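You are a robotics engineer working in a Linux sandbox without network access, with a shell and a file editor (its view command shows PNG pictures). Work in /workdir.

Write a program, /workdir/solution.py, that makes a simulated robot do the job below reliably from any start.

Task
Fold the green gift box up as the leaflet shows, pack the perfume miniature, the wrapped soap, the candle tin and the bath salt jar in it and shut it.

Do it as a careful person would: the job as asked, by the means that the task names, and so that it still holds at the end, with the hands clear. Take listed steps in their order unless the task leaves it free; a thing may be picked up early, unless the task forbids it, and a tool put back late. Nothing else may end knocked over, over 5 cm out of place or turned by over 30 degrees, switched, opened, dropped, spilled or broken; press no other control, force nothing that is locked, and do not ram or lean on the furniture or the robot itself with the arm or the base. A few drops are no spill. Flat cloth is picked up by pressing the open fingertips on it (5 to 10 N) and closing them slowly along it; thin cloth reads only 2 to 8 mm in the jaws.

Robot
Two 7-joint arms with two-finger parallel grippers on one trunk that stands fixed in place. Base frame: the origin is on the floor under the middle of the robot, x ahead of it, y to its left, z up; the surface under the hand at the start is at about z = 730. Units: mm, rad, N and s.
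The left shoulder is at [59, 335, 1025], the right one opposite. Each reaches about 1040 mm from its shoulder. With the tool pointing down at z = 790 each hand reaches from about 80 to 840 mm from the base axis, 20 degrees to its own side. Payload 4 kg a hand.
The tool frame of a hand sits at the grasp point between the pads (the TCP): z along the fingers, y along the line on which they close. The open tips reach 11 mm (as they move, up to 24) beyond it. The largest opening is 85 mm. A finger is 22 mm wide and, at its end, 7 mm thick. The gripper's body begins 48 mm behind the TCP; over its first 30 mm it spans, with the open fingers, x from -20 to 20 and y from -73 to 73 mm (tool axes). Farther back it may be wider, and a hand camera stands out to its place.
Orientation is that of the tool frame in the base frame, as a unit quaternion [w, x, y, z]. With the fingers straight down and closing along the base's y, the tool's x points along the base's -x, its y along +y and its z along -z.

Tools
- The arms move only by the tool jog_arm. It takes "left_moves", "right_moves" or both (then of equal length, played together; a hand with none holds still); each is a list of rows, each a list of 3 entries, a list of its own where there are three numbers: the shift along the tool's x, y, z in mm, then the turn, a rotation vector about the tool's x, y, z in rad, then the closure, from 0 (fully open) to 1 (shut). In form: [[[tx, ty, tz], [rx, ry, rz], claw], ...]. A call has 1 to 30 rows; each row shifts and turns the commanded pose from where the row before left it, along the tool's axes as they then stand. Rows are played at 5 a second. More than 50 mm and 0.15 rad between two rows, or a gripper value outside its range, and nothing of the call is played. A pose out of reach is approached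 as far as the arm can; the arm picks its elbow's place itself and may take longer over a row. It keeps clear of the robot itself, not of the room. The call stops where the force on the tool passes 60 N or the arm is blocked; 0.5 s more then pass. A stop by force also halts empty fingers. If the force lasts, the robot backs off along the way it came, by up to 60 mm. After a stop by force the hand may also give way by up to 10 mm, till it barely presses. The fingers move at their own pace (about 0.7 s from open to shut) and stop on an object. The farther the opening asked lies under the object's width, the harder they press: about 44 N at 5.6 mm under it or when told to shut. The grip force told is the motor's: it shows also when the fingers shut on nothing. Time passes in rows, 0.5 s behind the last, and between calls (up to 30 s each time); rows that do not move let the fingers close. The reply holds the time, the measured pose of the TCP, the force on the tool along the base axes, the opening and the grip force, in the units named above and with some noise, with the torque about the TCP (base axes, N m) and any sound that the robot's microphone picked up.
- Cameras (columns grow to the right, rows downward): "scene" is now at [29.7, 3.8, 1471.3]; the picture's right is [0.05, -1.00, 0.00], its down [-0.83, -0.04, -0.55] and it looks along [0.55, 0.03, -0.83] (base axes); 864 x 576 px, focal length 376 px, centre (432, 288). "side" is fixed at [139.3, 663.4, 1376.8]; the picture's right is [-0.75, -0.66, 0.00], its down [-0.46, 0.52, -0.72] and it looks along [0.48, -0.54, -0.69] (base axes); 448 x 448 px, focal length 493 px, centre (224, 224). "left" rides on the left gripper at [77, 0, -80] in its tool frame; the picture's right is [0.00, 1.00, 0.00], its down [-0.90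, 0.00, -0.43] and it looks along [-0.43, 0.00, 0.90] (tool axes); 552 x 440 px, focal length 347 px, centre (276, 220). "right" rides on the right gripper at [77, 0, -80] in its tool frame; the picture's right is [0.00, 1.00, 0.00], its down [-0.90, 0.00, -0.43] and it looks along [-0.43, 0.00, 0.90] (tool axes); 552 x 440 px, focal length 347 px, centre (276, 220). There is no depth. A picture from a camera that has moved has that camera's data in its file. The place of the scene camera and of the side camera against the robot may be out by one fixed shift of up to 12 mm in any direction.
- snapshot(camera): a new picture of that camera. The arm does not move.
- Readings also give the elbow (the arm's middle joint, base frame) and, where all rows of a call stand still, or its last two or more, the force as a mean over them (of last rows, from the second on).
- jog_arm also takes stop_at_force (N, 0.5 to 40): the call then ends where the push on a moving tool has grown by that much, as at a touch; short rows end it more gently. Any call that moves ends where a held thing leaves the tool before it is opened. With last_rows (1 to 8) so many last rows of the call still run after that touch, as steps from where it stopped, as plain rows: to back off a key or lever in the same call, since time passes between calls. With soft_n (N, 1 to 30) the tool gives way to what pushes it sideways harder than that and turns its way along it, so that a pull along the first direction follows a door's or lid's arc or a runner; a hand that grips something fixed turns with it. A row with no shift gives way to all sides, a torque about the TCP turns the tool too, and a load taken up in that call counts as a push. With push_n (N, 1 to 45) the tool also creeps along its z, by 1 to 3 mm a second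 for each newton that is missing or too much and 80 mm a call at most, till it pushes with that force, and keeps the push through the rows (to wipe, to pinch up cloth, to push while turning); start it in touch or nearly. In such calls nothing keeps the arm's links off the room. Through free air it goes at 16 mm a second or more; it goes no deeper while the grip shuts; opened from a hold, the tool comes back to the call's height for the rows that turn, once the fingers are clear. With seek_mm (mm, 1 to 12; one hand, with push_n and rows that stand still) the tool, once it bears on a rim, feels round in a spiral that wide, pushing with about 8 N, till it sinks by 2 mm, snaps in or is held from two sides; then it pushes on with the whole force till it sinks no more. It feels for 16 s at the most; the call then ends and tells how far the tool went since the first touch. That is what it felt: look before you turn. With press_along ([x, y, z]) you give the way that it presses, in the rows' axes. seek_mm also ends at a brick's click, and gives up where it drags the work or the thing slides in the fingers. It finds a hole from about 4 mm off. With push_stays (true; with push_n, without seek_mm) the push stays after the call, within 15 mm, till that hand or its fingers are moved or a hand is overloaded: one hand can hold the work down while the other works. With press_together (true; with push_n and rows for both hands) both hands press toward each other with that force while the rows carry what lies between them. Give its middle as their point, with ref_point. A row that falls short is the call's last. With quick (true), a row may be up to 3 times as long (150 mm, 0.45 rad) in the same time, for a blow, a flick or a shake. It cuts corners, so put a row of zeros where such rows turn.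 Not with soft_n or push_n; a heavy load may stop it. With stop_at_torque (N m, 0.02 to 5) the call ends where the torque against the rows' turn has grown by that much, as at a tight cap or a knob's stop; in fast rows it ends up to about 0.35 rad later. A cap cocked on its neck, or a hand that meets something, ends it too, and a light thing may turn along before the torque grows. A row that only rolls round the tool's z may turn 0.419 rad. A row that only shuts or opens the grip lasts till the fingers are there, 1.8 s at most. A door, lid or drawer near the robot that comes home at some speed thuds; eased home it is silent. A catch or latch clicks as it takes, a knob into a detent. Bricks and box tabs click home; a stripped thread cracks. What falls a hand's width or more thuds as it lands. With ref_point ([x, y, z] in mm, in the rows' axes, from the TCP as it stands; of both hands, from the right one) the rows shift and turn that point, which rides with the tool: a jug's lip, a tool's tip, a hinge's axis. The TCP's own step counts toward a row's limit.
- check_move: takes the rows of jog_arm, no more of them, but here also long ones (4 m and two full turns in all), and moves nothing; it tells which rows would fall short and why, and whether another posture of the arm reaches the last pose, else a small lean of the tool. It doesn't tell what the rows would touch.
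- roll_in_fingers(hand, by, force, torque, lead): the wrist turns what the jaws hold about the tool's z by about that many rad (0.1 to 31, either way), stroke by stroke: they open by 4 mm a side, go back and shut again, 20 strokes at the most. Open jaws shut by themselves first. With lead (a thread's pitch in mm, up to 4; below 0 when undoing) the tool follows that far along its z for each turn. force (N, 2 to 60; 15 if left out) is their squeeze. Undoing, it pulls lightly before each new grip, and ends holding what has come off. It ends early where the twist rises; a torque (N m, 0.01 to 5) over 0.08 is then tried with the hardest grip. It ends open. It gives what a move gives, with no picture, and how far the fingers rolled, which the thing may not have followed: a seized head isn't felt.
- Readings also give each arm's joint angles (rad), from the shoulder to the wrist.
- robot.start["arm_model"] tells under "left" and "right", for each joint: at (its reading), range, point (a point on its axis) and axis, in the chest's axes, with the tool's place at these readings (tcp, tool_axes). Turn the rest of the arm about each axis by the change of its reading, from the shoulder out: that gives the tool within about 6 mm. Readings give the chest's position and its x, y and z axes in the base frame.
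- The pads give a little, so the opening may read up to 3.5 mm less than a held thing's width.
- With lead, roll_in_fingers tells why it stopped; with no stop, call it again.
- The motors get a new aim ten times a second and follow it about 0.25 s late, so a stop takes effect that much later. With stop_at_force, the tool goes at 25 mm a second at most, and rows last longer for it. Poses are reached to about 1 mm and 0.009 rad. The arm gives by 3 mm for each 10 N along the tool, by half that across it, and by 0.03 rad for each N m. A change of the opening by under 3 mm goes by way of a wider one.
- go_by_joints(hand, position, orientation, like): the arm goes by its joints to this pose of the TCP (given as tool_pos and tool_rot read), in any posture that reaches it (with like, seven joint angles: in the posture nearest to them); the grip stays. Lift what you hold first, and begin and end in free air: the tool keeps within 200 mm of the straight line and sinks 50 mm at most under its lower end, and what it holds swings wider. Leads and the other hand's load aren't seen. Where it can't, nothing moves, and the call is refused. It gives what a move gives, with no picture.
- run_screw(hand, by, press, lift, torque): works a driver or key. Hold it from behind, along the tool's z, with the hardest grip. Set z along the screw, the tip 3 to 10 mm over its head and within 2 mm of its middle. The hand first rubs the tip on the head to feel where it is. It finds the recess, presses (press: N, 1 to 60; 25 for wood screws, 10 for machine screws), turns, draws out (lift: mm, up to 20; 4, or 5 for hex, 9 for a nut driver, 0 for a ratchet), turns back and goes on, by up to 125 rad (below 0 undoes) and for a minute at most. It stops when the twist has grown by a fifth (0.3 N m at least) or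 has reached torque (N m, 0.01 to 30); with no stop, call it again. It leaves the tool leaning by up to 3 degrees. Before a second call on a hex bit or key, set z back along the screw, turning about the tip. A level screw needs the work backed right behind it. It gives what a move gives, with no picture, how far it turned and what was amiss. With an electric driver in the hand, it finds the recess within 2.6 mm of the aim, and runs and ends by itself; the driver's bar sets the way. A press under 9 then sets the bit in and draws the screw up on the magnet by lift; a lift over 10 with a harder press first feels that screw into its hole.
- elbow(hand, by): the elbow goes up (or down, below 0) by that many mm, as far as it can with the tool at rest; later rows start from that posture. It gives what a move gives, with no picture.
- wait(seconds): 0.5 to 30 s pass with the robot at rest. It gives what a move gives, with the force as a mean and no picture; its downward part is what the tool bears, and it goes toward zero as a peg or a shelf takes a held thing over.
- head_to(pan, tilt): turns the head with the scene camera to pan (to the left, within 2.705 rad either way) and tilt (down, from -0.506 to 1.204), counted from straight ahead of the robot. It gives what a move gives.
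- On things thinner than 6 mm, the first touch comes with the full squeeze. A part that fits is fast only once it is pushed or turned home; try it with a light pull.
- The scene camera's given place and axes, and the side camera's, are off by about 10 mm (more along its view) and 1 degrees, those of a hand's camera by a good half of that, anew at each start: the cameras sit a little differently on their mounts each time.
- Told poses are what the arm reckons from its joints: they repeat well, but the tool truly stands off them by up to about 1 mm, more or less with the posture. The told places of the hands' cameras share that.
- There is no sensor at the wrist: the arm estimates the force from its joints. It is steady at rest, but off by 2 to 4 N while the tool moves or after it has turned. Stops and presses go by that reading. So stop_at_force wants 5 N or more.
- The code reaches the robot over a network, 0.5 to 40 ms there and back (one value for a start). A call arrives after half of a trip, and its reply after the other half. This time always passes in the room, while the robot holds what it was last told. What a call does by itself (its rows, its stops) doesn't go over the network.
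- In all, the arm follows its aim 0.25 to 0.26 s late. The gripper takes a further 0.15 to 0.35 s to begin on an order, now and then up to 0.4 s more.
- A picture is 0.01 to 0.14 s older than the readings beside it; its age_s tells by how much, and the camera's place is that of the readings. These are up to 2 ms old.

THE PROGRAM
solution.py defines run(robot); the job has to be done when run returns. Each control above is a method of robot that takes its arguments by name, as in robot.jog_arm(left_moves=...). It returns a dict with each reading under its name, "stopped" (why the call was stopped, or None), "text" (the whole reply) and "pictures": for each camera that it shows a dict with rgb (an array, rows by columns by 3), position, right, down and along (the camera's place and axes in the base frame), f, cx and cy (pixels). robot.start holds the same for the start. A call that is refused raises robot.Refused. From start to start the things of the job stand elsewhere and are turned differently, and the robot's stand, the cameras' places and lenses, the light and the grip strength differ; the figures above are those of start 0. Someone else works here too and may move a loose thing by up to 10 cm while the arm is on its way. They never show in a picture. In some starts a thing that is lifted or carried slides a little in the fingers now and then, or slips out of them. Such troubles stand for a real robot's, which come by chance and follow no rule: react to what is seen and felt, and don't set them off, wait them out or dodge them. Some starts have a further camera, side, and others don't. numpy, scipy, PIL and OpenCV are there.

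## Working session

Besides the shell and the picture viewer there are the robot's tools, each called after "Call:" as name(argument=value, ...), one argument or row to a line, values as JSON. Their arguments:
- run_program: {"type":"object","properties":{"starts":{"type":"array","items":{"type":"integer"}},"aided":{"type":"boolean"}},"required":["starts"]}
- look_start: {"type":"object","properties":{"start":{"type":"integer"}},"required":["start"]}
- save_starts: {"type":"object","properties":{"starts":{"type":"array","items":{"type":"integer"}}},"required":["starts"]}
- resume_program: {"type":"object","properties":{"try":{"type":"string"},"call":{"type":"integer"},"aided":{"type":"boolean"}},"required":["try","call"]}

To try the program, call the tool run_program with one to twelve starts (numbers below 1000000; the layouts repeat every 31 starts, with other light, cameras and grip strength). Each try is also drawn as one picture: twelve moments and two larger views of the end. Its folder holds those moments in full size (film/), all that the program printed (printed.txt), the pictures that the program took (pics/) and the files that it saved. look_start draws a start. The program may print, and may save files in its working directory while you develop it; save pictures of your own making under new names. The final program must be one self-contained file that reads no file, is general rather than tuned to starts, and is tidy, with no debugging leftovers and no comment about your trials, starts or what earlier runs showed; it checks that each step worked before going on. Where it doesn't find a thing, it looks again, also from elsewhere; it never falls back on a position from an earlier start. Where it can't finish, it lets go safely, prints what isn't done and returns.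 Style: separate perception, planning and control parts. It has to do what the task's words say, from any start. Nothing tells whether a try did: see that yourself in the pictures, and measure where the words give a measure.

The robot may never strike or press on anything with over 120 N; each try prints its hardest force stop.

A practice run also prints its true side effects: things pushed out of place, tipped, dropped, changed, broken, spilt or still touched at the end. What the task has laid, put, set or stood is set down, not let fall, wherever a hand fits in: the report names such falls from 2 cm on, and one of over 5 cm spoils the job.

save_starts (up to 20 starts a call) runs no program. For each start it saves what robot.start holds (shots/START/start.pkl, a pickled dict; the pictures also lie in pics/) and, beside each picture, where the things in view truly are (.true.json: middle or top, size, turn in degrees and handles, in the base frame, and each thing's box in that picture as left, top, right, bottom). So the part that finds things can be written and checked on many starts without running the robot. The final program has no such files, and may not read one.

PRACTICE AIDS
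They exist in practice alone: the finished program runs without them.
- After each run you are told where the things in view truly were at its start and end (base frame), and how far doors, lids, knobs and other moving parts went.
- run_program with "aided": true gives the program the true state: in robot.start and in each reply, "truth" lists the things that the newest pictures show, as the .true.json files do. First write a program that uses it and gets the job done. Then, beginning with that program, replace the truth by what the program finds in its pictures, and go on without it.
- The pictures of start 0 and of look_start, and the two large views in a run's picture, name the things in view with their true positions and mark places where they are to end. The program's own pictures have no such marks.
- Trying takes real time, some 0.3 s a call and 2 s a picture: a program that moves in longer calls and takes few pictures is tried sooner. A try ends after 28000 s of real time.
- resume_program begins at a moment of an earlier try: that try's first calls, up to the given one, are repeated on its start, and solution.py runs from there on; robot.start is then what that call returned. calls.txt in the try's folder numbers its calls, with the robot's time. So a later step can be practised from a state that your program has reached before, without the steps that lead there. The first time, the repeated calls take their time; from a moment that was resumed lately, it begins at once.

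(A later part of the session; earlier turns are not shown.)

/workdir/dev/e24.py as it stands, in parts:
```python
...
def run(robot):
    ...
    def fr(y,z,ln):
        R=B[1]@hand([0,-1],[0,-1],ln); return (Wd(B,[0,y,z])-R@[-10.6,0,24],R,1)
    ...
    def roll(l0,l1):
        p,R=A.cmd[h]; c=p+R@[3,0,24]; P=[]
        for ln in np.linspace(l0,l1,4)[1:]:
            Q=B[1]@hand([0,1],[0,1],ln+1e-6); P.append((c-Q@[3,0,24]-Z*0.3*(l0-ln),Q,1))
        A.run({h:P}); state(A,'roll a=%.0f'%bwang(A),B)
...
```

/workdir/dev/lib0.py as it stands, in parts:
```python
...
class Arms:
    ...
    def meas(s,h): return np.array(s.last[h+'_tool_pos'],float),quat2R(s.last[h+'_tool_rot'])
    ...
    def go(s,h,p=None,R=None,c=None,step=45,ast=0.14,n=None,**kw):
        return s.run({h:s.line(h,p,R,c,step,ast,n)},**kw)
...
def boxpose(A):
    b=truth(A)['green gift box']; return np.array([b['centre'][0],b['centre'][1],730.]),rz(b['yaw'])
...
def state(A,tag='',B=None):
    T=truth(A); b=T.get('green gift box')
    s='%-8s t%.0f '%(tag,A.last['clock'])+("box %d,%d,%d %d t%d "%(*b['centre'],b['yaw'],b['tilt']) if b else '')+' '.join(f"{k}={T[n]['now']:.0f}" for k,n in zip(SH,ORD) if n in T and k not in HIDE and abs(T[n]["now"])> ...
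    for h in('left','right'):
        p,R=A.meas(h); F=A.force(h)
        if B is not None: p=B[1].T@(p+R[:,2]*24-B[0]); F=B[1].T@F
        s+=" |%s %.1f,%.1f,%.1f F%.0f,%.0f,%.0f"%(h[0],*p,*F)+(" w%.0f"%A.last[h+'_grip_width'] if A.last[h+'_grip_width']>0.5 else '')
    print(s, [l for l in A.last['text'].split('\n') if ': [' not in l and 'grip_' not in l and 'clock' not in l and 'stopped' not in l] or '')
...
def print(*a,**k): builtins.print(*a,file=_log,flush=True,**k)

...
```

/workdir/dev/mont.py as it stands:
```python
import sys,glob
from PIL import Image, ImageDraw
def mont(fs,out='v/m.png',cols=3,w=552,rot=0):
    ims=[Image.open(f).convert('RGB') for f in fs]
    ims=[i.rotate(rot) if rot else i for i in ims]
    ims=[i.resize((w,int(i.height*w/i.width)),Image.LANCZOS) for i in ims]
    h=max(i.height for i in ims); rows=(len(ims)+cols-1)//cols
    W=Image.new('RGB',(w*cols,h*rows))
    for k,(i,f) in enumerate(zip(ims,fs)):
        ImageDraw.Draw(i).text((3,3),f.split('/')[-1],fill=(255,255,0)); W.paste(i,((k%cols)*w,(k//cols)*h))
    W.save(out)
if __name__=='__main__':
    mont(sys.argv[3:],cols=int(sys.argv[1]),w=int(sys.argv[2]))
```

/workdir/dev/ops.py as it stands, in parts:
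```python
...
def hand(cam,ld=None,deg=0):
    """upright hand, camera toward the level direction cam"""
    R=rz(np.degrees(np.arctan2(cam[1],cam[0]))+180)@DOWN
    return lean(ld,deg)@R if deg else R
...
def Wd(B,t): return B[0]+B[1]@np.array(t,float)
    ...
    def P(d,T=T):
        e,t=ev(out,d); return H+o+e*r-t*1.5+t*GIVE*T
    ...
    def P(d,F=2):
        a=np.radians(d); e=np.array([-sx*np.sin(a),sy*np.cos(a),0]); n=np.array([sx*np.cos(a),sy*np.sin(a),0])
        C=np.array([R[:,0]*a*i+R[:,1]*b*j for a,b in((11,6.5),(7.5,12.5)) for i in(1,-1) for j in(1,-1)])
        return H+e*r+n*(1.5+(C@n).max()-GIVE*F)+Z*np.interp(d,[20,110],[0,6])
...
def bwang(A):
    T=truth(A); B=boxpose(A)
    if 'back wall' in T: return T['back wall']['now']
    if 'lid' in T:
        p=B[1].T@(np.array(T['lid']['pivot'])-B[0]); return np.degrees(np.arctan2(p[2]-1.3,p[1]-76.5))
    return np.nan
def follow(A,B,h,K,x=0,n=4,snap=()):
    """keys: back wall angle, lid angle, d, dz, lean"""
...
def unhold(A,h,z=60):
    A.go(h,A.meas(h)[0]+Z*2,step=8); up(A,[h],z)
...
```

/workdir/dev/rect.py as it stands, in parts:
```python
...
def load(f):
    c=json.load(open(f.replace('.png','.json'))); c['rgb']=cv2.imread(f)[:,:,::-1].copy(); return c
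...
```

```bash
cd /workdir; cat dev/e24.py; cat dev/log.sh dev/show.sh; cat runs/039_start22/log.txt | cut -c1-220 | tail -50
```

```text
def fold_pt(a): return np.array([76.5+38*np.cos(np.radians(a)),1.5+38*np.sin(np.radians(a))])
def run(robot):
    HIDE.update(['Ls','Rs','Lfe','Rfe','FW','IW','BW','Lw','Rw'])
    A=Arms(robot); A.claw={'left':1,'right':1}
    robot.snapshot(camera='side'); A.last=robot.wait(seconds=0.5); B=boxpose(A); h='left'
    hold(A,B,'right',(10,-20),35); B=boxpose(A)
    tipgo(A,B,h,[0,300,100]); tipgo(A,B,h,[0,300,8],step=25); tipgo(A,B,h,[0,300,-1],step=4)
    tipgo(A,B,h,[0,259.2+10.6-7,-1],step=4)
    follow(A,B,h,[(0,0,138,0,0),(4,12,138,0,0),(9,28,139,0,0),(12,46,140,0,0)])
    tipgo(A,B,h,[0,280,100],step=15); tipgo(A,B,h,[0,300,16],step=25)
    follow(A,B,h,[(0,14,165,-22,0),(0,15,143,-22,0),(8,38,143,-22,8),(10,62,121,0,20),(9,83,105,0,20),(3,89,50,0,20),(0,88,10,0,20)])
    corner(A,B,h,[(114,8),(112,8)],20,'in')
    for aa in ((4,8,12,16),(21,26,31,36),(41,46)):
        corner(A,B,h,[fold_pt(a)+[-2.5,np.interp(a,[0,8,30,50],[6.5,8,8,6])] for a in aa],20,str(aa[-1]))
    robot.snapshot(camera='side'); A.last=robot.wait(seconds=2)
    corner(A,B,h,[(100,26),(110,18),(125,12),(160,12)],20,'off')
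    unhold(A,'right'); B=boxpose(A); state(A,'stage1 a=%.0f'%bwang(A),B)
    tipgo(A,B,'right',[10,-105,60]); tipgo(A,B,'right',[10,-100,8],step=15); tipgo(A,B,'right',[10,-87,8],step=4); state(A,'stop',B)
    corner(A,B,h,[(140,9),(122,9),(113,9),(109,9)],16,'re')
    for aa in ((28,34,40,46),(52,58,64,70),(77,84,91,98)):
        corner(A,B,h,[fold_pt(a)+[-6,-np.interp(a,[22,45,90],[7,8,12])] for a in aa],16,str(aa[-1]))
    A.last=robot.wait(seconds=4); robot.snapshot(camera='side')
    corner(A,B,h,[(80,27),(92,26),(105,24),(120,24)],16,'off'); B=boxpose(A)
    follow(A,B,h,[(30,50,14,0,16),(48,50,14,0,16),(66,54,14,0,16),(84,60,14,0,14),(90,70,14,0,12),(90,78,14,-2,12)])
    A.go(h,A.cmd[h][0]-Z*10,step=3); state(A,'pin a=%.0f'%bwang(A),B); robot.snapshot(camera='side')
    B=boxpose(A); g='right'
    def fr(y,z,ln):
        R=B[1]@hand([0,-1],[0,-1],ln); return (Wd(B,[0,y,z])-R@[-10.6,0,24],R,1)
    A.run({g:[fr(-95,25,25),fr(-100,40,18),fr(-102,44,11),fr(-102,44,5)]})
    A.run({g:[fr(y,44,5) for y in(-92,-87,-83,-79,-75)]}); state(A,'t1 a=%.0f'%bwang(A),B)
    A.run({g:[fr(y,44,5) for y in(-71,-67,-63)]}); state(A,'t2 a=%.0f'%bwang(A),B); robot.snapshot(camera='side')
    def roll(l0,l1):
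        p,R=A.cmd[h]; c=p+R@[3,0,24]; P=[]
        for ln in np.linspace(l0,l1,4)[1:]:
            Q=B[1]@hand([0,1],[0,1],ln+1e-6); P.append((c-Q@[3,0,24]-Z*0.3*(l0-ln),Q,1))
        A.run({h:P}); state(A,'roll a=%.0f'%bwang(A),B)
    roll(12,6); roll(6,0)
    A.run({g:[fr(-70,45,5),fr(-80,48,5),fr(-85,75,5),fr(-60,80,5),fr(-40,80,5)]}); state(A,'out a=%.0f'%bwang(A),B); robot.snapshot(camera='side')
    A.run({g:[fr(-40,z,5) for z in(70,62,56,50,45,40,35,31)]}); state(A,'press a=%.0f'%bwang(A),B)
    unhold(A,h,120); h=g
    A.last=robot.wait(seconds=5); state(A,'held a=%.0f'%bwang(A),B)
    A.go(h,A.meas(h)[0]+Z*1,step=3); state(A,'off a=%.0f'%bwang(A),B)
    for _ in range(2): A.go(h,A.cmd[h][0]+Z*10,step=3); state(A,'off a=%.0f'%bwang(A),B)
    A.go(h,A.cmd[h][0]+Z*120,step=10); state(A,'off a=%.0f'%bwang(A),B)
    for _ in range(2): A.last=robot.wait(seconds=5); state(A,'wait a=%.0f'%bwang(A),B)
    robot.snapshot(camera='side'); robot.snapshot(camera='left')
#!/bin/bash
d=$(ls -d /workdir/runs/* | sort -V | tail -1); echo $d; cat $d/log.txt | cut -c1-${1:-200}; tail -1 $d/calls.txt
#!/bin/bash
cd /workdir; date; dev/log.sh; d=$(ls -d runs/* | sort -V | tail -1)
python3 dev/mont.py ${1:-4} ${2:-400} $(ls $d/pics/*.png | tail -n ${3:-6})
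4/12/138 a=6 t439 box 402,171,731 -76 t0 Rbe=94 WT=88 Lid=10 Fl=75 |l 0.2,264.5,44.1 F-1,10,3 |r 8.9,-19.6,8.1 F2,-2,34 
9/28/139 a=9 t440 box 402,171,731 -76 t0 Rbe=94 WT=88 Lid=28 Fl=56 |l -0.2,240.7,92.9 F-1,7,4 |r 8.9,-19.7,8.1 F2,-2,34 
12/46/140 a=10 t442 box 402,171,731 -76 t0 Rbe=94 WT=88 Lid=49 Fl=52 |l 0.4,200.7,127.3 F-4,3,-0 |r 8.9,-19.7,8.1 F1,-2,34 
0/15/143 a=-0 t446 box 402,172,731 -76 t0 Rbe=94 WT=88 Lid=15 Fl=83 |l 0.9,265.4,16.3 F-1,6,2 |r 8.8,-19.7,8.1 F1,-1,35 
8/38/143 a=9 t447 box 402,172,731 -76 t0 Rbe=94 WT=88 Lid=37 Fl=52 |l 0.6,226.1,85.0 F-4,0,0 |r 8.8,-19.7,8.1 F0,-2,34 
10/62/121 a=13 t448 box 402,172,731 -76 t0 Rbe=94 WT=88 Lid=59 Fl=51 |l 0.5,163.2,119.5 F-3,3,0 |r 8.8,-19.7,8.1 F1,-1,35 
9/83/105 a=10 t450 box 402,172,731 -76 t0 Rbe=94 WT=88 Lid=81 Fl=51 |l 0.8,122.2,108.8 F-1,2,3 |r 8.7,-19.7,8.1 F0,-2,34 
3/89/50 a=7 t451 box 402,172,731 -76 t0 Lbe=97 WT=88 Lid=84 Fl=51 |l -0.0,126.1,49.4 F-3,3,2 |r 8.7,-19.6,8.1 F2,-2,35 
0/88/10 a=6 t453 box 402,172,731 -76 t0 Lbe=97 Rbe=94 WT=88 Lid=84 |l 0.8,128.2,8.0 F-2,2,0 |r 8.7,-19.6,8.1 F1,-2,34 
in a=6 c116.4,8.3 t454 box 402,172,731 -76 t0 Lbe=97 Rbe=94 WT=88 Lid=86 |l 0.3,126.4,4.8 F-0,6,1 |r 8.7,-19.6,8.1 F2,-2,34 
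16 a=17 c115.0,19.0 t456 box 402,172,731 -76 t0 Lbe=97 Rbe=94 WT=88 Lid=76 |l -0.1,125.0,15.5 F-1,4,-3 |r 8.6,-19.6,8.1 F1,-2,34 
36 a=33 c109.3,30.7 t457 box 402,172,731 -76 t0 Lbe=97 Rbe=94 WT=88 Lid=65 |l -0.9,119.3,27.2 F-3,7,0 |r 8.6,-19.6,8.1 F1,-2,34 
46 a=40 c105.4,35.1 t458 box 402,172,731 -76 t0 Lbe=97 Rbe=94 WT=88 Lid=65 |l -0.4,115.4,31.6 F-3,6,-2 |r 8.6,-19.6,8.1 F1,-2,34 
off a=20 c161.1,12.3 t462 box 402,172,731 -76 t0 Rbe=94 WT=88 Lid=49 |l 0.3,171.1,8.7 F-3,-0,2 |r 8.6,-19.6,8.1 F1,-3,35 
stage1 a=20 t464 box 401,171,732 -76 t0 WT=88 Lid=49 Fl=52 |l 0.4,172.5,8.8 F-2,-1,2 |r 8.9,-18.8,60.4 F-2,-0,-1 
stop     t469 box 402,172,732 -76 t0 Rbe=94 WT=88 Lid=50 Fl=52 |l 0.4,172.5,8.8 F-1,2,0 |r 9.3,-87.6,8.2 F0,1,-0 
re a=27 c109.8,8.9 t471 box 401,171,732 -76 t0 Lbe=97 Rbe=94 WT=88 Lid=70 |l 0.6,119.9,5.9 F-2,2,1 |r 9.4,-87.6,8.3 F-1,0,-1 
46 a=36 c101.6,20.8 t472 box 398,171,734 -76 t2 Lbe=97 Rbe=94 WT=88 Lid=60 |l 0.1,111.8,18.0 F-1,8,0 |r 8.7,-90.8,8.0 F0,-5,1 
70 a=64 c87.7,27.1 t474 box 397,171,732 -76 t0 Lbe=97 Rbe=94 WT=88 Lid=47 |l 0.2,97.9,24.3 F-2,6,1 |r 8.6,-91.3,8.0 F0,-5,2 
98 a=91 c71.8,28.5 t475 box 395,171,731 -76 t0 Lbe=97 Rbe=95 WT=88 Lid=48 Fl=52 |l -0.3,82.0,25.7 F-3,9,2 |r 8.5,-93.0,8.0 F1,-7,1 
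off a=49 c120.8,23.8 t481 box 401,171,731 -76 t0 Lbe=97 Rbe=94 WT=88 Lid=47 |l 0.6,131.0,20.9 F-2,0,-1 |r 9.3,-87.4,8.6 F1,0,0 
48/50/14 a=49 t482 box 401,171,731 -76 t0 Lbe=97 Rbe=94 WT=88 Lid=47 Fl=52 |l 0.3,112.2,40.8 F-3,1,0 |r 9.3,-87.5,8.6 F-1,-1,1 
66/54/14 a=67 t484 box 400,171,732 -76 t0 Lbe=97 Rbe=94 WT=88 Lid=47 |l 0.7,97.5,45.9 F-1,2,-0 |r 9.4,-87.9,8.5 F-1,-1,1 
84/60/14 a=83 t485 box 400,171,731 -76 t0 Lbe=97 Rbe=94 WT=88 Lid=57 Fl=52 |l 0.7,81.8,46.1 F-3,4,2 |r 9.4,-87.9,8.5 F-1,-2,-0 
90/70/14 a=90 t486 box 400,171,731 -76 t0 Lbe=97 Rbe=94 WT=88 Lid=65 Fl=51 |l 1.0,75.6,43.7 F-3,2,4 |r 9.4,-87.9,8.5 F-0,-2,-0 
90/78/14 a=90 t488 box 400,171,731 -76 t0 Lbe=97 Rbe=94 WT=88 Lid=75 Fl=51 |l 0.9,74.3,42.0 F-2,1,6 |r 9.5,-87.8,8.5 F-0,-2,0 
pin a=86 t489 box 401,171,731 -76 t0 Lbe=94 Rbe=94 WT=88 Lid=84 Fl=51 |l 1.1,76.5,40.7 F-3,2,22 |r 9.5,-87.7,8.7 F-1,-0,-0 
```

```bash
cd /workdir; python3 - <<'E'
s=open('dev/e24.py').read()
s=s.replace("(84,60,14,0,14),(90,70,14,0,12),(90,78,14,-2,12)]","(84,60,14,0,16),(90,68,14,0,16),(90,74,14,-2,16)]")
s=s.replace("A.run({g:[fr(-95,25,25),fr(-100,40,18),fr(-102,44,11),fr(-102,44,5)]})","A.go(g,*fr(-104,30,20)[:2]); A.go(g,*fr(-104,45,5)[:2])")
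s=s.replace("fr(y,44,5)","fr(y,45,5)").replace("roll(12,6); roll(6,0)","roll(16,8); roll(8,0)")
open('dev/e25.py','w').write(s)
E
cat dev/lib0.py dev/ops.py dev/e25.py > solution.py
```

```text
(no output)
```

Call:
resume_program(
  try="036_start22",
  call=257,
  aided=true,
)

```text
start 22: the program ran to its end; ended at 527 s after 69 calls; force stops 0; side effects: coffret flap is still touched; picture: runs/040_start22/film.png
truly, at the start (base frame, mm): green gift box middle [383.0, 244.0, 731.0], turned -58.0 degrees; perfume miniature middle [448.0, -196.0, 749.0], turned 75.0 degrees; green gift box inside top [384.0, 245.0, 733.0], turned -58.0 degrees; wrapped soap middle [470.0, -114.0, 749.0], turned 79.0 degrees; candle tin middle [544.0, -222.0, 750.0], turned 75.0 degrees; bath salt jar middle [566.0, -141.0, 751.0], turned 75.0 degrees; goods board middle [505.0, -168.0, 734.0], turned 75.0 degrees; green gift box lid middle [541.0, 342.0, 731.0], turned to 0.0 degrees (shut 90.0, open 0.0); green gift box right lid wing middle [599.0, 254.0, 731.0], turned to 0.0 degrees (shut 90.0, open 0.0); green gift box back wall middle [464.0, 295.0, 731.0], turned to -0.0 degrees (shut 90.0, open 0.0); green gift box right back ear middle [525.0, 196.0, 731.0], turned to 0.0 degrees (shut 90.0, open 0.0); green gift box lid flap middle [614.0, 388.0, 731.0], turned to 0.0 degrees (shut 90.0, open 0.0); green gift box left lid wing middle [487.0, 434.0, 731.0], turned to 0.0 degrees (shut 90.0, open 0.0); green gift box left back ear middle [403.0, 392.0, 731.0], turned to 0.0 degrees (shut 90.0, open 0.0); green gift box right side middle [444.0, 146.0, 731.0], turned to 0.0 degrees (shut 90.0, open 0.0); gift box leaflet middle [848.0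, 229.0, 863.0], turned -90.0 degrees
truly, at the end (base frame, mm): green gift box middle [343.0, 155.0, 731.0], turned -75.0 degrees; perfume miniature middle [448.0, -196.0, 749.0], turned 75.0 degrees; green gift box inside top [345.0, 156.0, 733.0], turned -75.0 degrees; wrapped soap middle [470.0, -114.0, 749.0], turned 79.0 degrees; candle tin middle [544.0, -222.0, 750.0], turned 75.0 degrees; bath salt jar middle [566.0, -141.0, 751.0], turned 75.0 degrees; green gift box lid flap middle [348.0, 157.0, 894.0], turned to -10.8 degrees (shut 90.0, open 0.0); green gift box lid middle [394.0, 169.0, 823.0], turned to 64.5 degrees (shut 90.0, open 0.0); green gift box back wall middle [426.0, 178.0, 748.0], turned to 61.3 degrees (shut 90.0, open 0.0); green gift box right lid wing middle [406.0, 77.0, 817.0], turned to 89.0 degrees (shut 90.0, open 0.0); green gift box left lid wing middle [358.0, 255.0, 817.0], turned to 87.8 degrees (shut 90.0, open 0.0); green gift box right back ear middle [434.0, 102.0, 751.0], turned to 87.9 degrees (shut 90.0, open 0.0); green gift box left back ear middle [395.0, 247.0, 751.0], turned to 88.8 degrees (shut 90.0, open 0.0); green gift box wall top middle [272.0, 136.0, 770.0], turned to 87.7 degrees (shut 90.0, open 0.0); green gift box inner wall middle [276.0, 137.0, 751.0], turned to 91.2 degrees (shut 90.0, open 0.0); green gift box front wall middle [269.0, 135.0, 751.0], turned to 89.2 degrees (shut 90.0, open 0.0)
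truly, parts that move: green gift box lid turns from 90 (shut) to 0 (open) degrees: 0 at the start, 0 to 95.1 on the way, 64.5 at the end; green gift box right lid wing turns from 90 (shut) to 0 (open) degrees: 0 at the start, 0 to 91.1 on the way, 89 at the end; green gift box back wall turns from 90 (shut) to 0 (open) degrees: -0 at the start, -0 to 90.9 on the way, 61.3 at the end; green gift box right back ear turns from 90 (shut) to 0 (open) degrees: 0 at the start, 0 to 96.4 on the way, 87.9 at the end; green gift box lid flap turns from 90 (shut) to 0 (open) degrees: 0 at the start, -54.8 to 90.2 on the way, -10.8 at the end; green gift box left lid wing turns from 90 (shut) to 0 (open) degrees: 0 at the start, 0 to 89.8 on the way, 87.8 at the end; green gift box left back ear turns from 90 (shut) to 0 (open) degrees: 0 at the start, 0 to 96.8 on the way, 88.8 at the end; green gift box right side turns from 90 (shut) to 0 (open) degrees: 0 at the start, 0 to 89.4 on the way, 89.4 at the end
```

```bash
cd /workdir; dev/show.sh 3 448 6 | tail -24
```

```text
46 a=36 c101.6,21.8 t472 box 398,171,735 -76 t2 Lbe=97 Rbe=94 WT=88 Lid=60 |l 0.2,111.8,19.0 F-1,8,0 |r 8.5,-90.7,8.2 F1,-5,1 
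70 a=65 c87.4,27.8 t474 box 398,171,732 -76 t0 Lbe=97 Rbe=94 WT=88 Lid=48 |l -0.4,97.7,25.0 F-2,6,0 |r 8.3,-91.1,8.3 F0,-5,1 
98 a=91 c72.1,28.7 t475 box 396,171,731 -76 t0 Lbe=97 Rbe=95 WT=88 Lid=48 Fl=52 |l -0.5,82.3,25.9 F-3,8,1 |r 8.4,-92.7,7.9 F1,-7,1 
off a=49 c120.6,23.7 t481 box 402,172,731 -76 t0 Lbe=97 Rbe=94 WT=88 Lid=47 |l 0.5,130.7,20.8 F-1,1,-0 |r 9.1,-87.3,8.5 F1,1,-0 
48/50/14 a=49 t482 box 402,172,731 -76 t0 Lbe=97 Rbe=94 WT=88 Lid=47 Fl=52 |l 0.3,112.9,40.6 F-3,1,1 |r 10.0,-87.6,8.4 F-1,-1,0 
66/54/14 a=65 t483 box 401,172,731 -76 t0 Lbe=97 Rbe=94 WT=88 Lid=47 |l 0.5,98.0,46.6 F-1,2,1 |r 10.0,-88.1,8.3 F-1,-1,0 
84/60/14 a=82 t485 box 401,172,731 -76 t0 Lbe=97 Rbe=94 WT=88 Lid=57 Fl=52 |l 0.7,81.6,46.2 F-2,4,2 |r 10.1,-88.1,8.3 F-1,-2,-1 
90/68/14 a=88 t486 box 401,172,731 -76 t0 Lbe=97 Rbe=94 WT=88 Lid=64 Fl=52 |l 0.6,75.9,44.4 F-4,2,3 |r 10.1,-88.1,8.3 F-1,-2,-1 
90/74/14 a=88 t487 box 401,172,731 -76 t0 Lbe=97 Rbe=94 WT=88 Lid=73 Fl=51 |l 0.8,74.9,42.0 F-2,1,5 |r 10.1,-88.0,8.4 F-1,-1,-0 
pin a=85 t489 box 401,171,731 -76 t0 Lbe=89 Rbe=89 WT=88 Lid=81 Fl=51 |l 1.0,76.7,40.9 F-4,1,23 |r 10.1,-88.0,8.6 F-0,-0,-1 
t1 a=85  t493 box 402,171,733 -76 t1 Lbe=89 Rbe=89 WT=88 Lid=81 Fl=63 |l 0.8,78.6,40.8 F-3,2,23 |r -1.0,-87.1,44.8 F-1,-2,-1 
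t2 a=84  t494 box 402,171,733 -76 t1 Lbe=89 Rbe=89 WT=88 Lid=79 Fl=86 |l 0.8,79.3,41.2 F-4,3,25 |r -1.0,-76.3,44.0 F-2,-4,1 
roll a=84 t495 box 402,171,733 -76 t1 Lbe=89 Rbe=89 WT=88 Lid=79 Fl=86 |l 1.1,79.8,42.5 F-5,2,30 |r -0.9,-76.0,44.1 F-1,-3,-0 
roll a=84 t496 box 402,171,733 -76 t1 Lbe=89 Rbe=89 WT=88 Lid=79 Fl=86 |l 1.4,80.5,44.0 F-5,1,41 |r -0.7,-75.9,44.0 F-2,-3,-1 
out a=86 t498 box 402,170,731 -76 t0 Lbe=89 Rbe=89 WT=88 Lid=90 Fl=34 |l 1.8,77.9,41.0 F-4,-0,36 |r -0.4,-51.7,80.1 F-0,-1,0 
press a=87 t500 box 403,170,731 -76 t0 Lbe=89 Rbe=89 WT=88 Lid=94 Fl=-44 |l 2.0,78.0,40.1 F-5,-0,33 |r -1.0,-51.3,39.4 F2,-1,14 
held a=87 t509 box 403,171,731 -76 t0 Rbe=89 WT=88 Lid=95 Fl=-55 |l 2.3,79.1,120.7 F-2,1,2 |r -1.4,-51.0,37.2 F3,-1,10 
off a=87 t510 box 403,171,731 -76 t0 Rbe=89 WT=88 Lid=94 Fl=-41 |l 2.4,79.2,120.6 F-2,1,2 |r -2.1,-50.6,40.0 F2,0,4 
off a=86 t511 box 402,171,731 -76 t0 Rbe=89 WT=88 Lid=91 Fl=-13 |l 2.3,79.2,120.6 F-2,0,1 |r -2.2,-50.9,48.9 F-1,1,-0 
off a=86 t513 box 401,171,731 -76 t0 Rbe=89 WT=88 Lid=87 Fl=-12 |l 2.3,79.2,120.6 F-2,1,1 |r -2.9,-51.7,59.2 F0,1,-0 
off a=62 t516 box 343,155,731 -75 t0 Lbe=89 Rbe=88 WT=88 Lid=64 Fl=-11 |l 2.3,79.2,120.6 F-3,2,1 |r -2.3,-51.4,179.9 F-1,-1,1 
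wait a=61 t521 box 343,155,731 -75 t0 Lbe=89 Rbe=88 WT=88 Lid=64 Fl=-11 |l 2.3,79.2,120.6 F-3,1,0 |r -2.3,-51.5,179.5 F-0,0,-0 
wait a=61 t527 box 343,155,731 -75 t0 Lbe=89 Rbe=88 WT=88 Lid=64 Fl=-11 |l 2.3,79.2,120.6 F-2,1,0 |r -2.3,-51.5,179.5 F-0,-1,-0 
326 527.0 s snapshot
```

View /workdir/v/m.png

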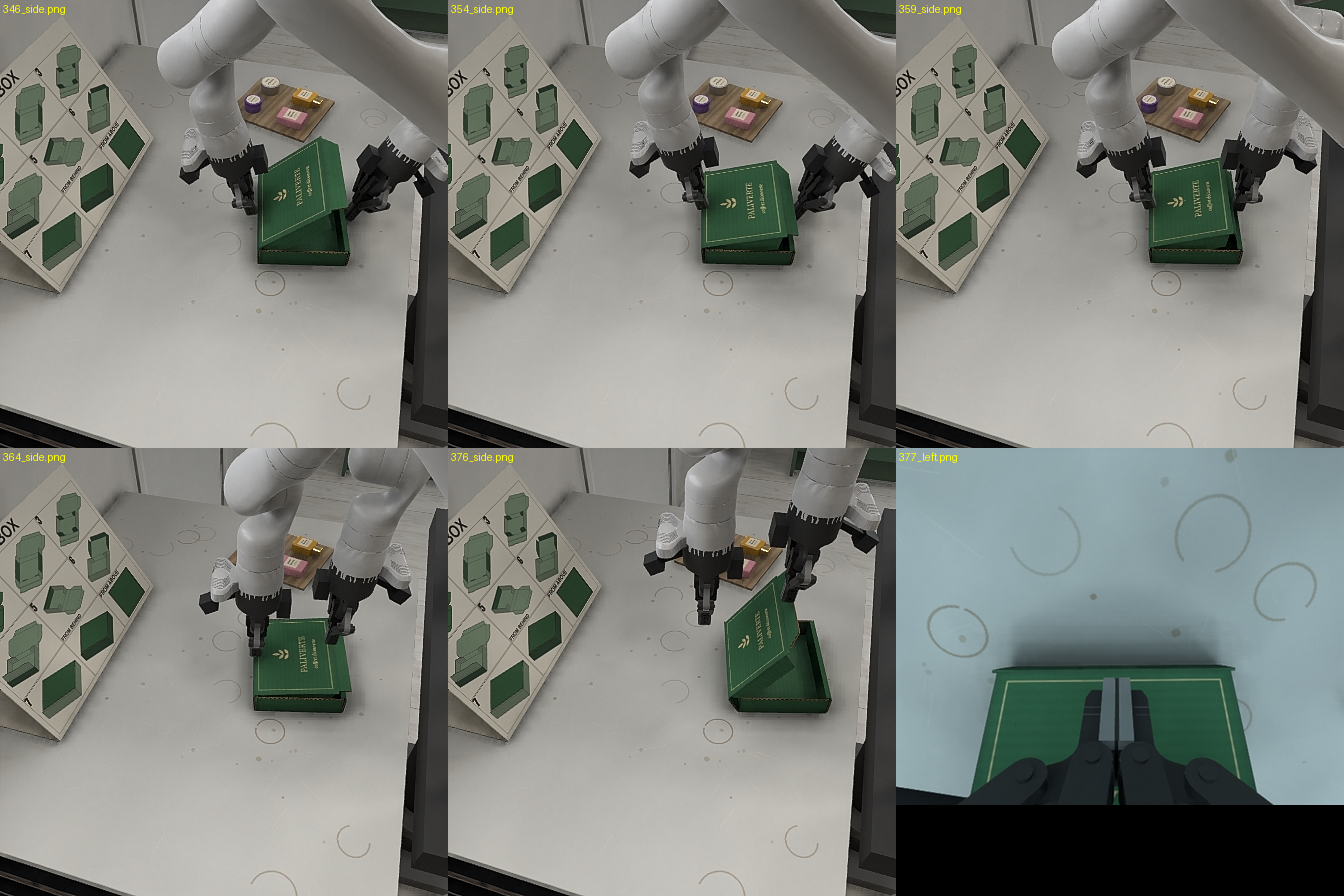

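```bash
cd /workdir; python3 - <<'E'
s=open('dev/e25.py').read()
i=s.index("    follow(A,B,h,[(30,50,14")
s=s[:i]+'''    follow(A,B,h,[(30,50,17,0,16),(48,50,17,0,16),(66,54,17,0,16),(84,60,17,0,16),(92,66,17,0,16),(92,72,17,-2,16)])
    A.go(h,A.cmd[h][0]-Z*10+B[1]@[0,-2,0],step=3); state(A,'pin a=%.0f'%bwang(A),B); robot.snapshot(camera='side')
    B=boxpose(A); g='right'
    def fr(y,z,ln,x=0):
        R=B[1]@hand([0,-1],[0,-1],ln); return (Wd(B,[x,y,z])-R@[-10.6,0,24],R,1)
    A.go(g,*fr(-104,30,20)[:2]); A.go(g,*fr(-104,45,3)[:2])
    A.run({g:[fr(y,45,3) for y in(-92,-87,-83,-79,-75)]}); state(A,'t1 a=%.0f'%bwang(A),B)
    A.run({g:[fr(y,45,3) for y in(-71,-67,-64,-61)]}); state(A,'t2 a=%.0f'%bwang(A),B); robot.snapshot(camera='side')
    def roll(l0,l1):
        p,R=A.cmd[h]; c=p+R@[-3,0,24]; P=[]
        for ln in np.linspace(l0,l1,4)[1:]:
            Q=B[1]@hand([0,1],[0,1],ln+1e-6); P.append((c-Q@[-3,0,24]-Z*0.25*(l0-ln)+B[1]@[0,-0.15*(l0-ln),0],Q,1))
        A.run({h:P}); state(A,'roll a=%.0f'%bwang(A),B)
    roll(16,8); roll(8,0)
    for x0,x1 in((0,20),(20,-20),(-20,0)):
        A.run({g:[fr(-61,45,3,x) for x in np.linspace(x0,x1,5)[1:]]}); state(A,'wipe a=%.0f'%bwang(A),B)
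    robot.snapshot(camera='side')
    A.run({g:[fr(-70,45,3),fr(-80,48,3),fr(-85,75,3),fr(-60,80,3),fr(-40,80,3)]}); state(A,'out a=%.0f'%bwang(A),B); robot.snapshot(camera='side')
    A.run({g:[fr(-40,z,3) for z in(70,62,56,50,45,40,35,31)]}); state(A,'press a=%.0f'%bwang(A),B)
    A.last=robot.wait(seconds=5); state(A,'held a=%.0f'%bwang(A),B)
    unhold(A,h,120); h=g; state(A,'unpin a=%.0f'%bwang(A),B)
    A.go(h,A.meas(h)[0]+Z*1,step=3); state(A,'off a=%.0f'%bwang(A),B)
    for _ in range(2): A.go(h,A.cmd[h][0]+Z*10,step=3); state(A,'off a=%.0f'%bwang(A),B)
    A.go(h,A.cmd[h][0]+B[1]@[0,-120,30],step=20); state(A,'off a=%.0f'%bwang(A),B)
    for _ in range(2): A.last=robot.wait(seconds=10); state(A,'wait a=%.0f'%bwang(A),B)
    robot.snapshot(camera='side'); robot.snapshot(camera='left')
'''
open('dev/e26.py','w').write(s)
E
cat dev/lib0.py dev/ops.py dev/e26.py > solution.py; grep -n "" runs/040_start22/calls.txt | sed -n 290,300p
```

```text
290:290 466.7 s jog_arm
291:291 468.8 s jog_arm
292:292 470.9 s jog_arm
293:293 472.2 s jog_arm
294:294 473.5 s jog_arm
295:295 474.9 s jog_arm
296:296 479.4 s wait
297:297 479.4 s snapshot
298:298 480.8 s jog_arm
299:299 482.1 s jog_arm
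300:300 483.4 s jog_arm
```

Call:
resume_program(
  try="036_start22",
  call=257,
  aided=true,
)

```text
start 22: the program ran to its end; ended at 538 s after 73 calls; force stops 0; side effects: none; picture: runs/041_start22/film.png
truly, at the start (base frame, mm): green gift box middle [383.0, 244.0, 731.0], turned -58.0 degrees; perfume miniature middle [448.0, -196.0, 749.0], turned 75.0 degrees; green gift box inside top [384.0, 245.0, 733.0], turned -58.0 degrees; wrapped soap middle [470.0, -114.0, 749.0], turned 79.0 degrees; candle tin middle [544.0, -222.0, 750.0], turned 75.0 degrees; bath salt jar middle [566.0, -141.0, 751.0], turned 75.0 degrees; goods board middle [505.0, -168.0, 734.0], turned 75.0 degrees; green gift box lid middle [541.0, 342.0, 731.0], turned to 0.0 degrees (shut 90.0, open 0.0); green gift box right lid wing middle [599.0, 254.0, 731.0], turned to 0.0 degrees (shut 90.0, open 0.0); green gift box back wall middle [464.0, 295.0, 731.0], turned to -0.0 degrees (shut 90.0, open 0.0); green gift box right back ear middle [525.0, 196.0, 731.0], turned to 0.0 degrees (shut 90.0, open 0.0); green gift box lid flap middle [614.0, 388.0, 731.0], turned to 0.0 degrees (shut 90.0, open 0.0); green gift box left lid wing middle [487.0, 434.0, 731.0], turned to 0.0 degrees (shut 90.0, open 0.0); green gift box left back ear middle [403.0, 392.0, 731.0], turned to 0.0 degrees (shut 90.0, open 0.0); green gift box right side middle [444.0, 146.0, 731.0], turned to 0.0 degrees (shut 90.0, open 0.0); gift box leaflet middle [848.0, 229.0, 863.0], turned -90.0 degrees
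truly, at the end (base frame, mm): green gift box middle [400.0, 169.0, 731.0], turned -76.0 degrees; perfume miniature middle [448.0, -196.0, 749.0], turned 75.0 degrees; green gift box inside top [402.0, 170.0, 733.0], turned -76.0 degrees; wrapped soap middle [470.0, -114.0, 749.0], turned 79.0 degrees; candle tin middle [544.0, -222.0, 750.0], turned 75.0 degrees; bath salt jar middle [566.0, -141.0, 751.0], turned 75.0 degrees; green gift box wall top middle [329.0, 151.0, 770.0], turned to 87.5 degrees (shut 90.0, open 0.0); green gift box back wall middle [475.0, 188.0, 751.0], turned to 87.5 degrees (shut 90.0, open 0.0); green gift box lid middle [407.0, 171.0, 766.0], turned to 95.2 degrees (shut 90.0, open 0.0); green gift box front wall middle [326.0, 151.0, 751.0], turned to 89.2 degrees (shut 90.0, open 0.0); green gift box inner wall middle [333.0, 152.0, 751.0], turned to 91.4 degrees (shut 90.0, open 0.0); green gift box right lid wing middle [427.0, 81.0, 752.0], turned to 90.6 degrees (shut 90.0, open 0.0); green gift box left lid wing middle [382.0, 260.0, 752.0], turned to 89.4 degrees (shut 90.0, open 0.0); green gift box right side middle [424.0, 76.0, 751.0], turned to 89.5 degrees (shut 90.0, open 0.0); green gift box left side middle [377.0, 263.0, 751.0], turned to 89.5 degrees (shut 90.0, open 0.0); gift box leaflet middle [848.0, 229.0, 863.0], turned -90.0 degrees
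truly, parts that move: green gift box lid turns from 90 (shut) to 0 (open) degrees: 0 at the start, 0 to 95.2 on the way, 95.2 at the end; green gift box right lid wing turns from 90 (shut) to 0 (open) degrees: 0 at the start, 0 to 91.1 on the way, 90.6 at the end; green gift box back wall turns from 90 (shut) to 0 (open) degrees: -0 at the start, -0 to 90.9 on the way, 87.5 at the end; green gift box right back ear turns from 90 (shut) to 0 (open) degrees: 0 at the start, 0 to 96.5 on the way, 89.3 at the end; green gift box lid flap turns from 90 (shut) to 0 (open) degrees: 0 at the start, 0 to 98.4 on the way, 84.3 at the end; green gift box left lid wing turns from 90 (shut) to 0 (open) degrees: 0 at the start, 0 to 89.8 on the way, 89.4 at the end; green gift box left back ear turns from 90 (shut) to 0 (open) degrees: 0 at the start, 0 to 96.8 on the way, 89.3 at the end; green gift box right side turns from 90 (shut) to 0 (open) degrees: 0 at the start, 0 to 89.5 on the way, 89.5 at the end
```

```bash
cd /workdir; dev/show.sh 3 448 6 | tail -24
```

```text
48/50/17 a=50 t480 box 402,172,731 -76 t0 Lbe=97 Rbe=94 WT=88 Lid=46 Fl=51 |l 0.2,111.9,43.5 F-1,2,0 |r 10.2,-87.6,8.9 F-0,0,-1 
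66/54/17 a=66 t482 box 401,171,732 -76 t0 Lbe=97 Rbe=94 WT=88 Lid=47 Fl=51 |l 0.2,96.3,48.8 F-2,3,0 |r 10.3,-88.1,8.8 F-0,-2,-1 
84/60/17 a=84 t483 box 401,171,731 -76 t0 Lbe=97 Rbe=94 WT=88 Lid=56 Fl=51 |l 0.5,78.9,47.8 F-1,3,0 |r 10.2,-88.0,8.8 F-1,-2,-0 
92/66/17 a=91 t484 box 401,171,731 -76 t0 Lbe=97 Rbe=94 WT=88 Lid=63 Fl=51 |l 0.4,71.9,44.9 F-2,2,4 |r 10.3,-88.0,8.9 F-1,-2,-0 
92/72/17 a=91 t486 box 401,171,731 -76 t0 Lbe=97 Rbe=94 WT=88 Lid=73 Fl=51 |l 0.3,70.6,42.3 F-2,2,5 |r 10.3,-88.0,8.9 F-1,-2,-1 
pin a=91 t487 box 401,171,731 -76 t0 Lbe=97 Rbe=94 WT=88 Lid=75 Fl=51 |l 0.6,70.6,41.4 F-6,2,24 |r 10.3,-87.9,9.0 F-0,-1,-0 
t1 a=87  t491 box 401,171,731 -76 t0 Lbe=97 Rbe=94 WT=88 Lid=77 Fl=73 |l 0.7,74.2,41.7 F-4,4,23 |r -0.5,-86.2,44.3 F0,-4,-1 
t2 a=86  t492 box 401,170,731 -76 t0 Lbe=97 Rbe=94 WT=88 Lid=76 Fl=97 |l 0.7,75.2,42.1 F-4,7,22 |r -0.4,-73.5,43.8 F-1,-5,-0 
roll a=86 t493 box 401,170,731 -76 t0 Lbe=95 Rbe=94 WT=88 Lid=77 Fl=98 |l 0.9,75.5,43.1 F-5,8,28 |r -0.4,-73.5,43.6 F-1,-4,0 
roll a=86 t495 box 401,170,731 -76 t0 Lbe=89 Rbe=89 WT=88 Lid=87 Fl=96 |l 1.2,74.6,42.3 F-3,7,29 |r -0.0,-75.2,42.9 F-1,-5,-0 
wipe a=88 t496 box 401,170,731 -76 t0 Lbe=90 Rbe=90 WT=88 Lid=92 Fl=87 |l 1.4,72.4,40.3 F-4,5,27 |r 19.3,-71.1,45.7 F-1,0,-0 
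wipe a=88 t497 box 401,170,731 -76 t0 Lbe=90 Rbe=90 WT=88 Lid=92 Fl=87 |l 1.5,72.2,40.3 F-3,5,27 |r -20.2,-71.2,44.6 F-0,1,-0 
wipe a=88 t499 box 401,170,731 -76 t0 Lbe=91 Rbe=90 WT=88 Lid=93 Fl=87 |l 1.6,71.9,40.3 F-4,4,26 |r -0.3,-71.1,45.6 F-0,0,1 
out a=88 t500 box 400,169,731 -76 t0 Lbe=91 Rbe=90 WT=88 Lid=93 Fl=87 |l 1.8,71.8,40.2 F-3,4,26 |r -0.3,-49.9,79.9 F-2,0,-0 
press a=88 t503 box 400,169,731 -76 t0 Lbe=91 Rbe=90 WT=88 Lid=94 Fl=86 |l 1.8,71.7,40.1 F-4,4,24 |r -0.9,-50.1,35.2 F0,-0,6 
held a=88 t508 box 400,169,731 -76 t0 Lbe=90 Rbe=90 WT=88 Lid=95 Fl=85 |l 1.9,71.9,40.1 F-3,4,25 |r -0.9,-49.7,35.2 F0,1,6 
unpin a=88 t510 box 400,169,731 -76 t0 Rbe=89 WT=88 Lid=95 Fl=84 |l 2.3,72.0,120.8 F-3,1,-0 |r -1.0,-49.5,35.3 F1,-0,5 
off a=88 t512 box 400,169,731 -76 t0 Rbe=89 WT=88 Lid=95 Fl=84 |l 2.1,72.1,119.9 F-2,0,-0 |r -2.1,-48.7,36.9 F-1,2,0 
off a=88 t513 box 400,169,731 -76 t0 Rbe=89 WT=88 Lid=95 Fl=84 |l 2.1,72.1,120.0 F-3,1,-0 |r -2.0,-49.0,47.2 F0,0,-1 
off a=88 t515 box 400,169,731 -76 t0 Rbe=89 WT=88 Lid=95 Fl=84 |l 2.1,72.1,120.0 F-3,1,0 |r -2.1,-50.5,57.1 F1,0,-0 
off a=88 t517 box 400,169,731 -76 t0 Lbe=89 Rbe=89 WT=88 Lid=95 Fl=84 |l 2.0,72.1,119.9 F-3,0,0 |r -1.6,-169.8,86.8 F0,1,-0 
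wait a=88 t527 box 400,169,731 -76 t0 Lbe=89 Rbe=89 WT=88 Lid=95 Fl=84 |l 2.1,72.1,119.9 F-2,0,0 |r -1.6,-170.0,86.8 F-1,0,-1 
wait a=88 t538 box 400,169,731 -76 t0 Lbe=89 Rbe=89 WT=88 Lid=95 Fl=84 |l 2.1,72.1,119.9 F-3,1,-1 |r -1.6,-170.0,86.8 F-0,2,-0 
330 538.0 s snapshot
```

View /workdir/v/m.png

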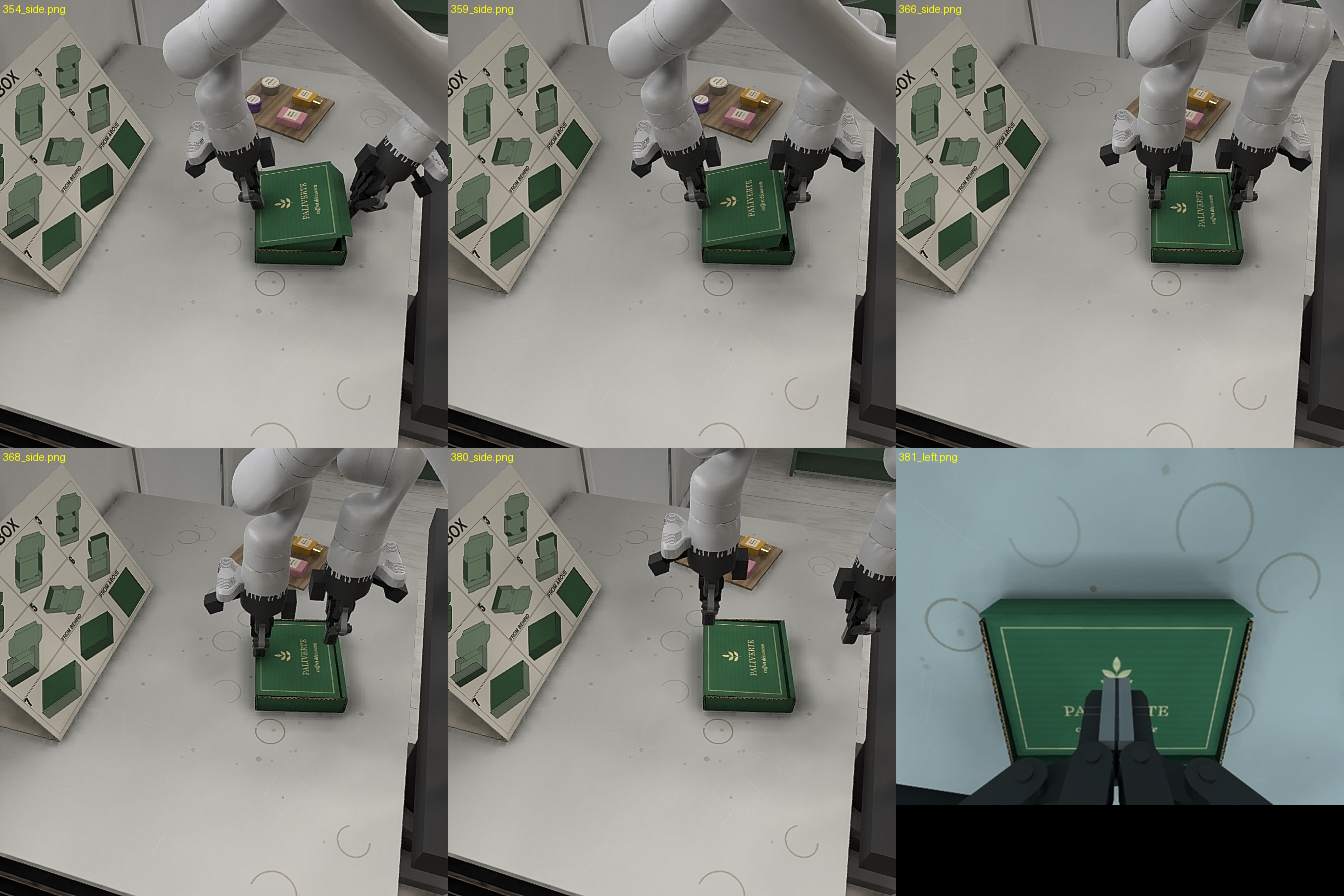

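```bash
cd /workdir; cat dev/rect.py dev/mont.py; cat dev/kin.py; ls shots/0 shots/0/pics; python3 -c "
import json
for s in range(31):
    import glob
    T={}
    for f in glob.glob(f'shots/{s}/pics/*.true.json'):
        d=json.load(open(f))
        for t in (d if isinstance(d,list) else d.get('things',d)): T[t['name']]=t
    g=lambda n:('%4d %4d %5d'%(*T[n]['centre'][:2],T[n]['yaw']) if n in T else '   -    -     -')
    print(s,g('green gift box'),'|',g('goods board'),'|',g('gift box leaflet'))
"
```

```text
import json,numpy as np,cv2
def load(f):
    c=json.load(open(f.replace('.png','.json'))); c['rgb']=cv2.imread(f)[:,:,::-1].copy(); return c
def proj(c,P):
    d=P-np.array(c['position']); z=d@np.array(c['along'])
    return np.stack([c['cx']+c['f']*(d@np.array(c['right']))/z,c['cy']+c['f']*(d@np.array(c['down']))/z],-1)
def rect(c,cx,cy,yaw,z,xr,yr,s):
    xs=np.arange(xr[0],xr[1],1/s); ys=np.arange(yr[1],yr[0],-1/s); X,Y=np.meshgrid(xs,ys); a=np.radians(yaw)
    P=np.stack([cx+X*np.cos(a)-Y*np.sin(a),cy+X*np.sin(a)+Y*np.cos(a),np.full_like(X,z)],-1)
    uv=proj(c,P).astype(np.float32)-0.5
    return cv2.remap(c['rgb'],uv[...,0],uv[...,1],cv2.INTER_CUBIC)
def grid(im,xr,yr,s,d=20):
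    for x in range(int(np.ceil(xr[0]/d))*d,xr[1],d):
        u=int((x-xr[0])*s); cv2.line(im,(u,0),(u,8),(255,255,0),1); cv2.putText(im,str(x),(u-10,20),0,0.35,(255,255,0))
    for y in range(int(np.ceil(yr[0]/d))*d,yr[1],d):
        v=int((yr[1]-y)*s); cv2.line(im,(0,v),(8,v),(255,255,0),1); cv2.putText(im,str(y),(10,v+4),0,0.35,(255,255,0))
    return im
import sys,glob
from PIL import Image, ImageDraw
def mont(fs,out='v/m.png',cols=3,w=552,rot=0):
    ims=[Image.open(f).convert('RGB') for f in fs]
    ims=[i.rotate(rot) if rot else i for i in ims]
    ims=[i.resize((w,int(i.height*w/i.width)),Image.LANCZOS) for i in ims]
    h=max(i.height for i in ims); rows=(len(ims)+cols-1)//cols
    W=Image.new('RGB',(w*cols,h*rows))
    for k,(i,f) in enumerate(zip(ims,fs)):
        ImageDraw.Draw(i).text((3,3),f.split('/')[-1],fill=(255,255,0)); W.paste(i,((k%cols)*w,(k//cols)*h))
    W.save(out)
if __name__=='__main__':
    mont(sys.argv[3:],cols=int(sys.argv[1]),w=int(sys.argv[2]))
import numpy as np
from scipy.spatial.transform import Rotation as Rot
class Kin:
    def __init__(s,start,h):
        m=start['arm_model'][h]; s.at=np.array(m['at']); s.rng=np.array(m['range'])
        C=np.array(start['chest axes']).T; c=np.array(start['chest position'])
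        s.pt=np.array(m['point'])@C.T+c; s.ax=np.array(m['axis'])@C.T; s.ax/=np.linalg.norm(s.ax,axis=1)[:,None]
        s.tcp=C@np.array(m['tcp'])+c; s.R=C@np.array(m['tool_axes']).T
    def fk(s,q):
        R=np.eye(3); t=np.zeros(3); P=[];A=[]
        for i in range(7):
            P.append(R@s.pt[i]+t); A.append(R@s.ax[i])
            Q=Rot.from_rotvec(s.ax[i]*(q[i]-s.at[i])).as_matrix()
            t=R@(s.pt[i]-Q@s.pt[i])+t; R=R@Q
        return R@s.tcp+t,R@s.R,np.array(P),np.array(A)
    def ik(s,p,R,q,ref=None,it=100):
        q=np.array(q,float)
        for _ in range(it):
            x,Q,P,A=s.fk(q); e=np.r_[(p-x)/300,Rot.from_matrix(R@Q.T).as_rotvec()]
            J=np.r_[np.cross(A,x-P).T/300,A.T]; Ji=J.T@np.linalg.inv(J@J.T+1e-4*np.eye(6))
            d=Ji@e
            if ref is not None: d+=(np.eye(7)-Ji@J)@(0.2*(ref-q)*np.array([1,1,1,0,0.3,0,0]))
            q+=d*min(1,0.3/np.abs(d).max())
            if np.abs(d).max()<1e-4: break
        return q,np.linalg.norm(e)
shots/0:
pics
start.pkl

shots/0/pics:
000_left.json
000_left.png
000_left.true.json
000_right.json
000_right.png
000_right.true.json
000_scene.json
000_scene.png
000_scene.true.json
000_side.json
000_side.png
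000_side.true.json
0  542  140    79 |  509 -124    51 |    -    -     -
1  487  192    47 |  522 -164   176 |    -    -     -
2  658   52   102 |    -    -     - |    -    -     -
3  609   97   -39 |  545 -165  -103 |    -    -     -
4  428  234  -113 |  580 -167    33 |    -    -     -
5  359  200   -92 |  535 -138    -6 |    -    -     -
6  395  207   -26 |    -    -     - |  805  280   -92
7  610   54  -125 |  442 -275     0 |    -    -     -
8  600   75  -109 |  484 -194   -46 |    -    -     -
9  568  151   -90 |  435 -215    75 |    -    -     -
10  514  169   -16 |    -    -     - |    -    -     -
11  513  201    -7 |  470 -129  -123 |    -    -     -
12  619   81   -37 |  372 -220   -14 |    -    -     -
13  645   67   -10 |    -    -     - |    -    -     -
14  582  -10  -111 |  373 -221   156 |    -    -     -
15  449  257   -65 |  605 -196   -90 |    -    -     -
16  611  226   -41 |  495 -170   -39 |    -    -     -
17  625   83  -148 |  396 -117   159 |    -    -     -
18  613   75  -128 |    -    -     - |    -    -     -
19  603  121   -31 |  360 -214   -21 |    -    -     -
20  616    8   -25 |  495 -284  -100 |    -    -     -
21  603  -65   -56 |  404 -331   -34 |    -    -     -
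22  383  244   -58 |  505 -168    75 |  848  229   -90
23  401  235     4 |  475 -162   -78 |    -    -     -
24  626  190   -21 |  488 -127   -36 |    -    -     -
25  523    9   -81 |  405 -261   110 |    -    -     -
26  436  199    41 |    -    -     - |    -    -     -
27  458  185   -18 |  461  -84  -116 |    -    -     -
28  552   28  -107 |  374 -179   -86 |    -    -     -
29  502  196   -57 |    -    -     - |    -    -     -
30  513  194   -35 |  397 -135   105 |    -    -     -
```

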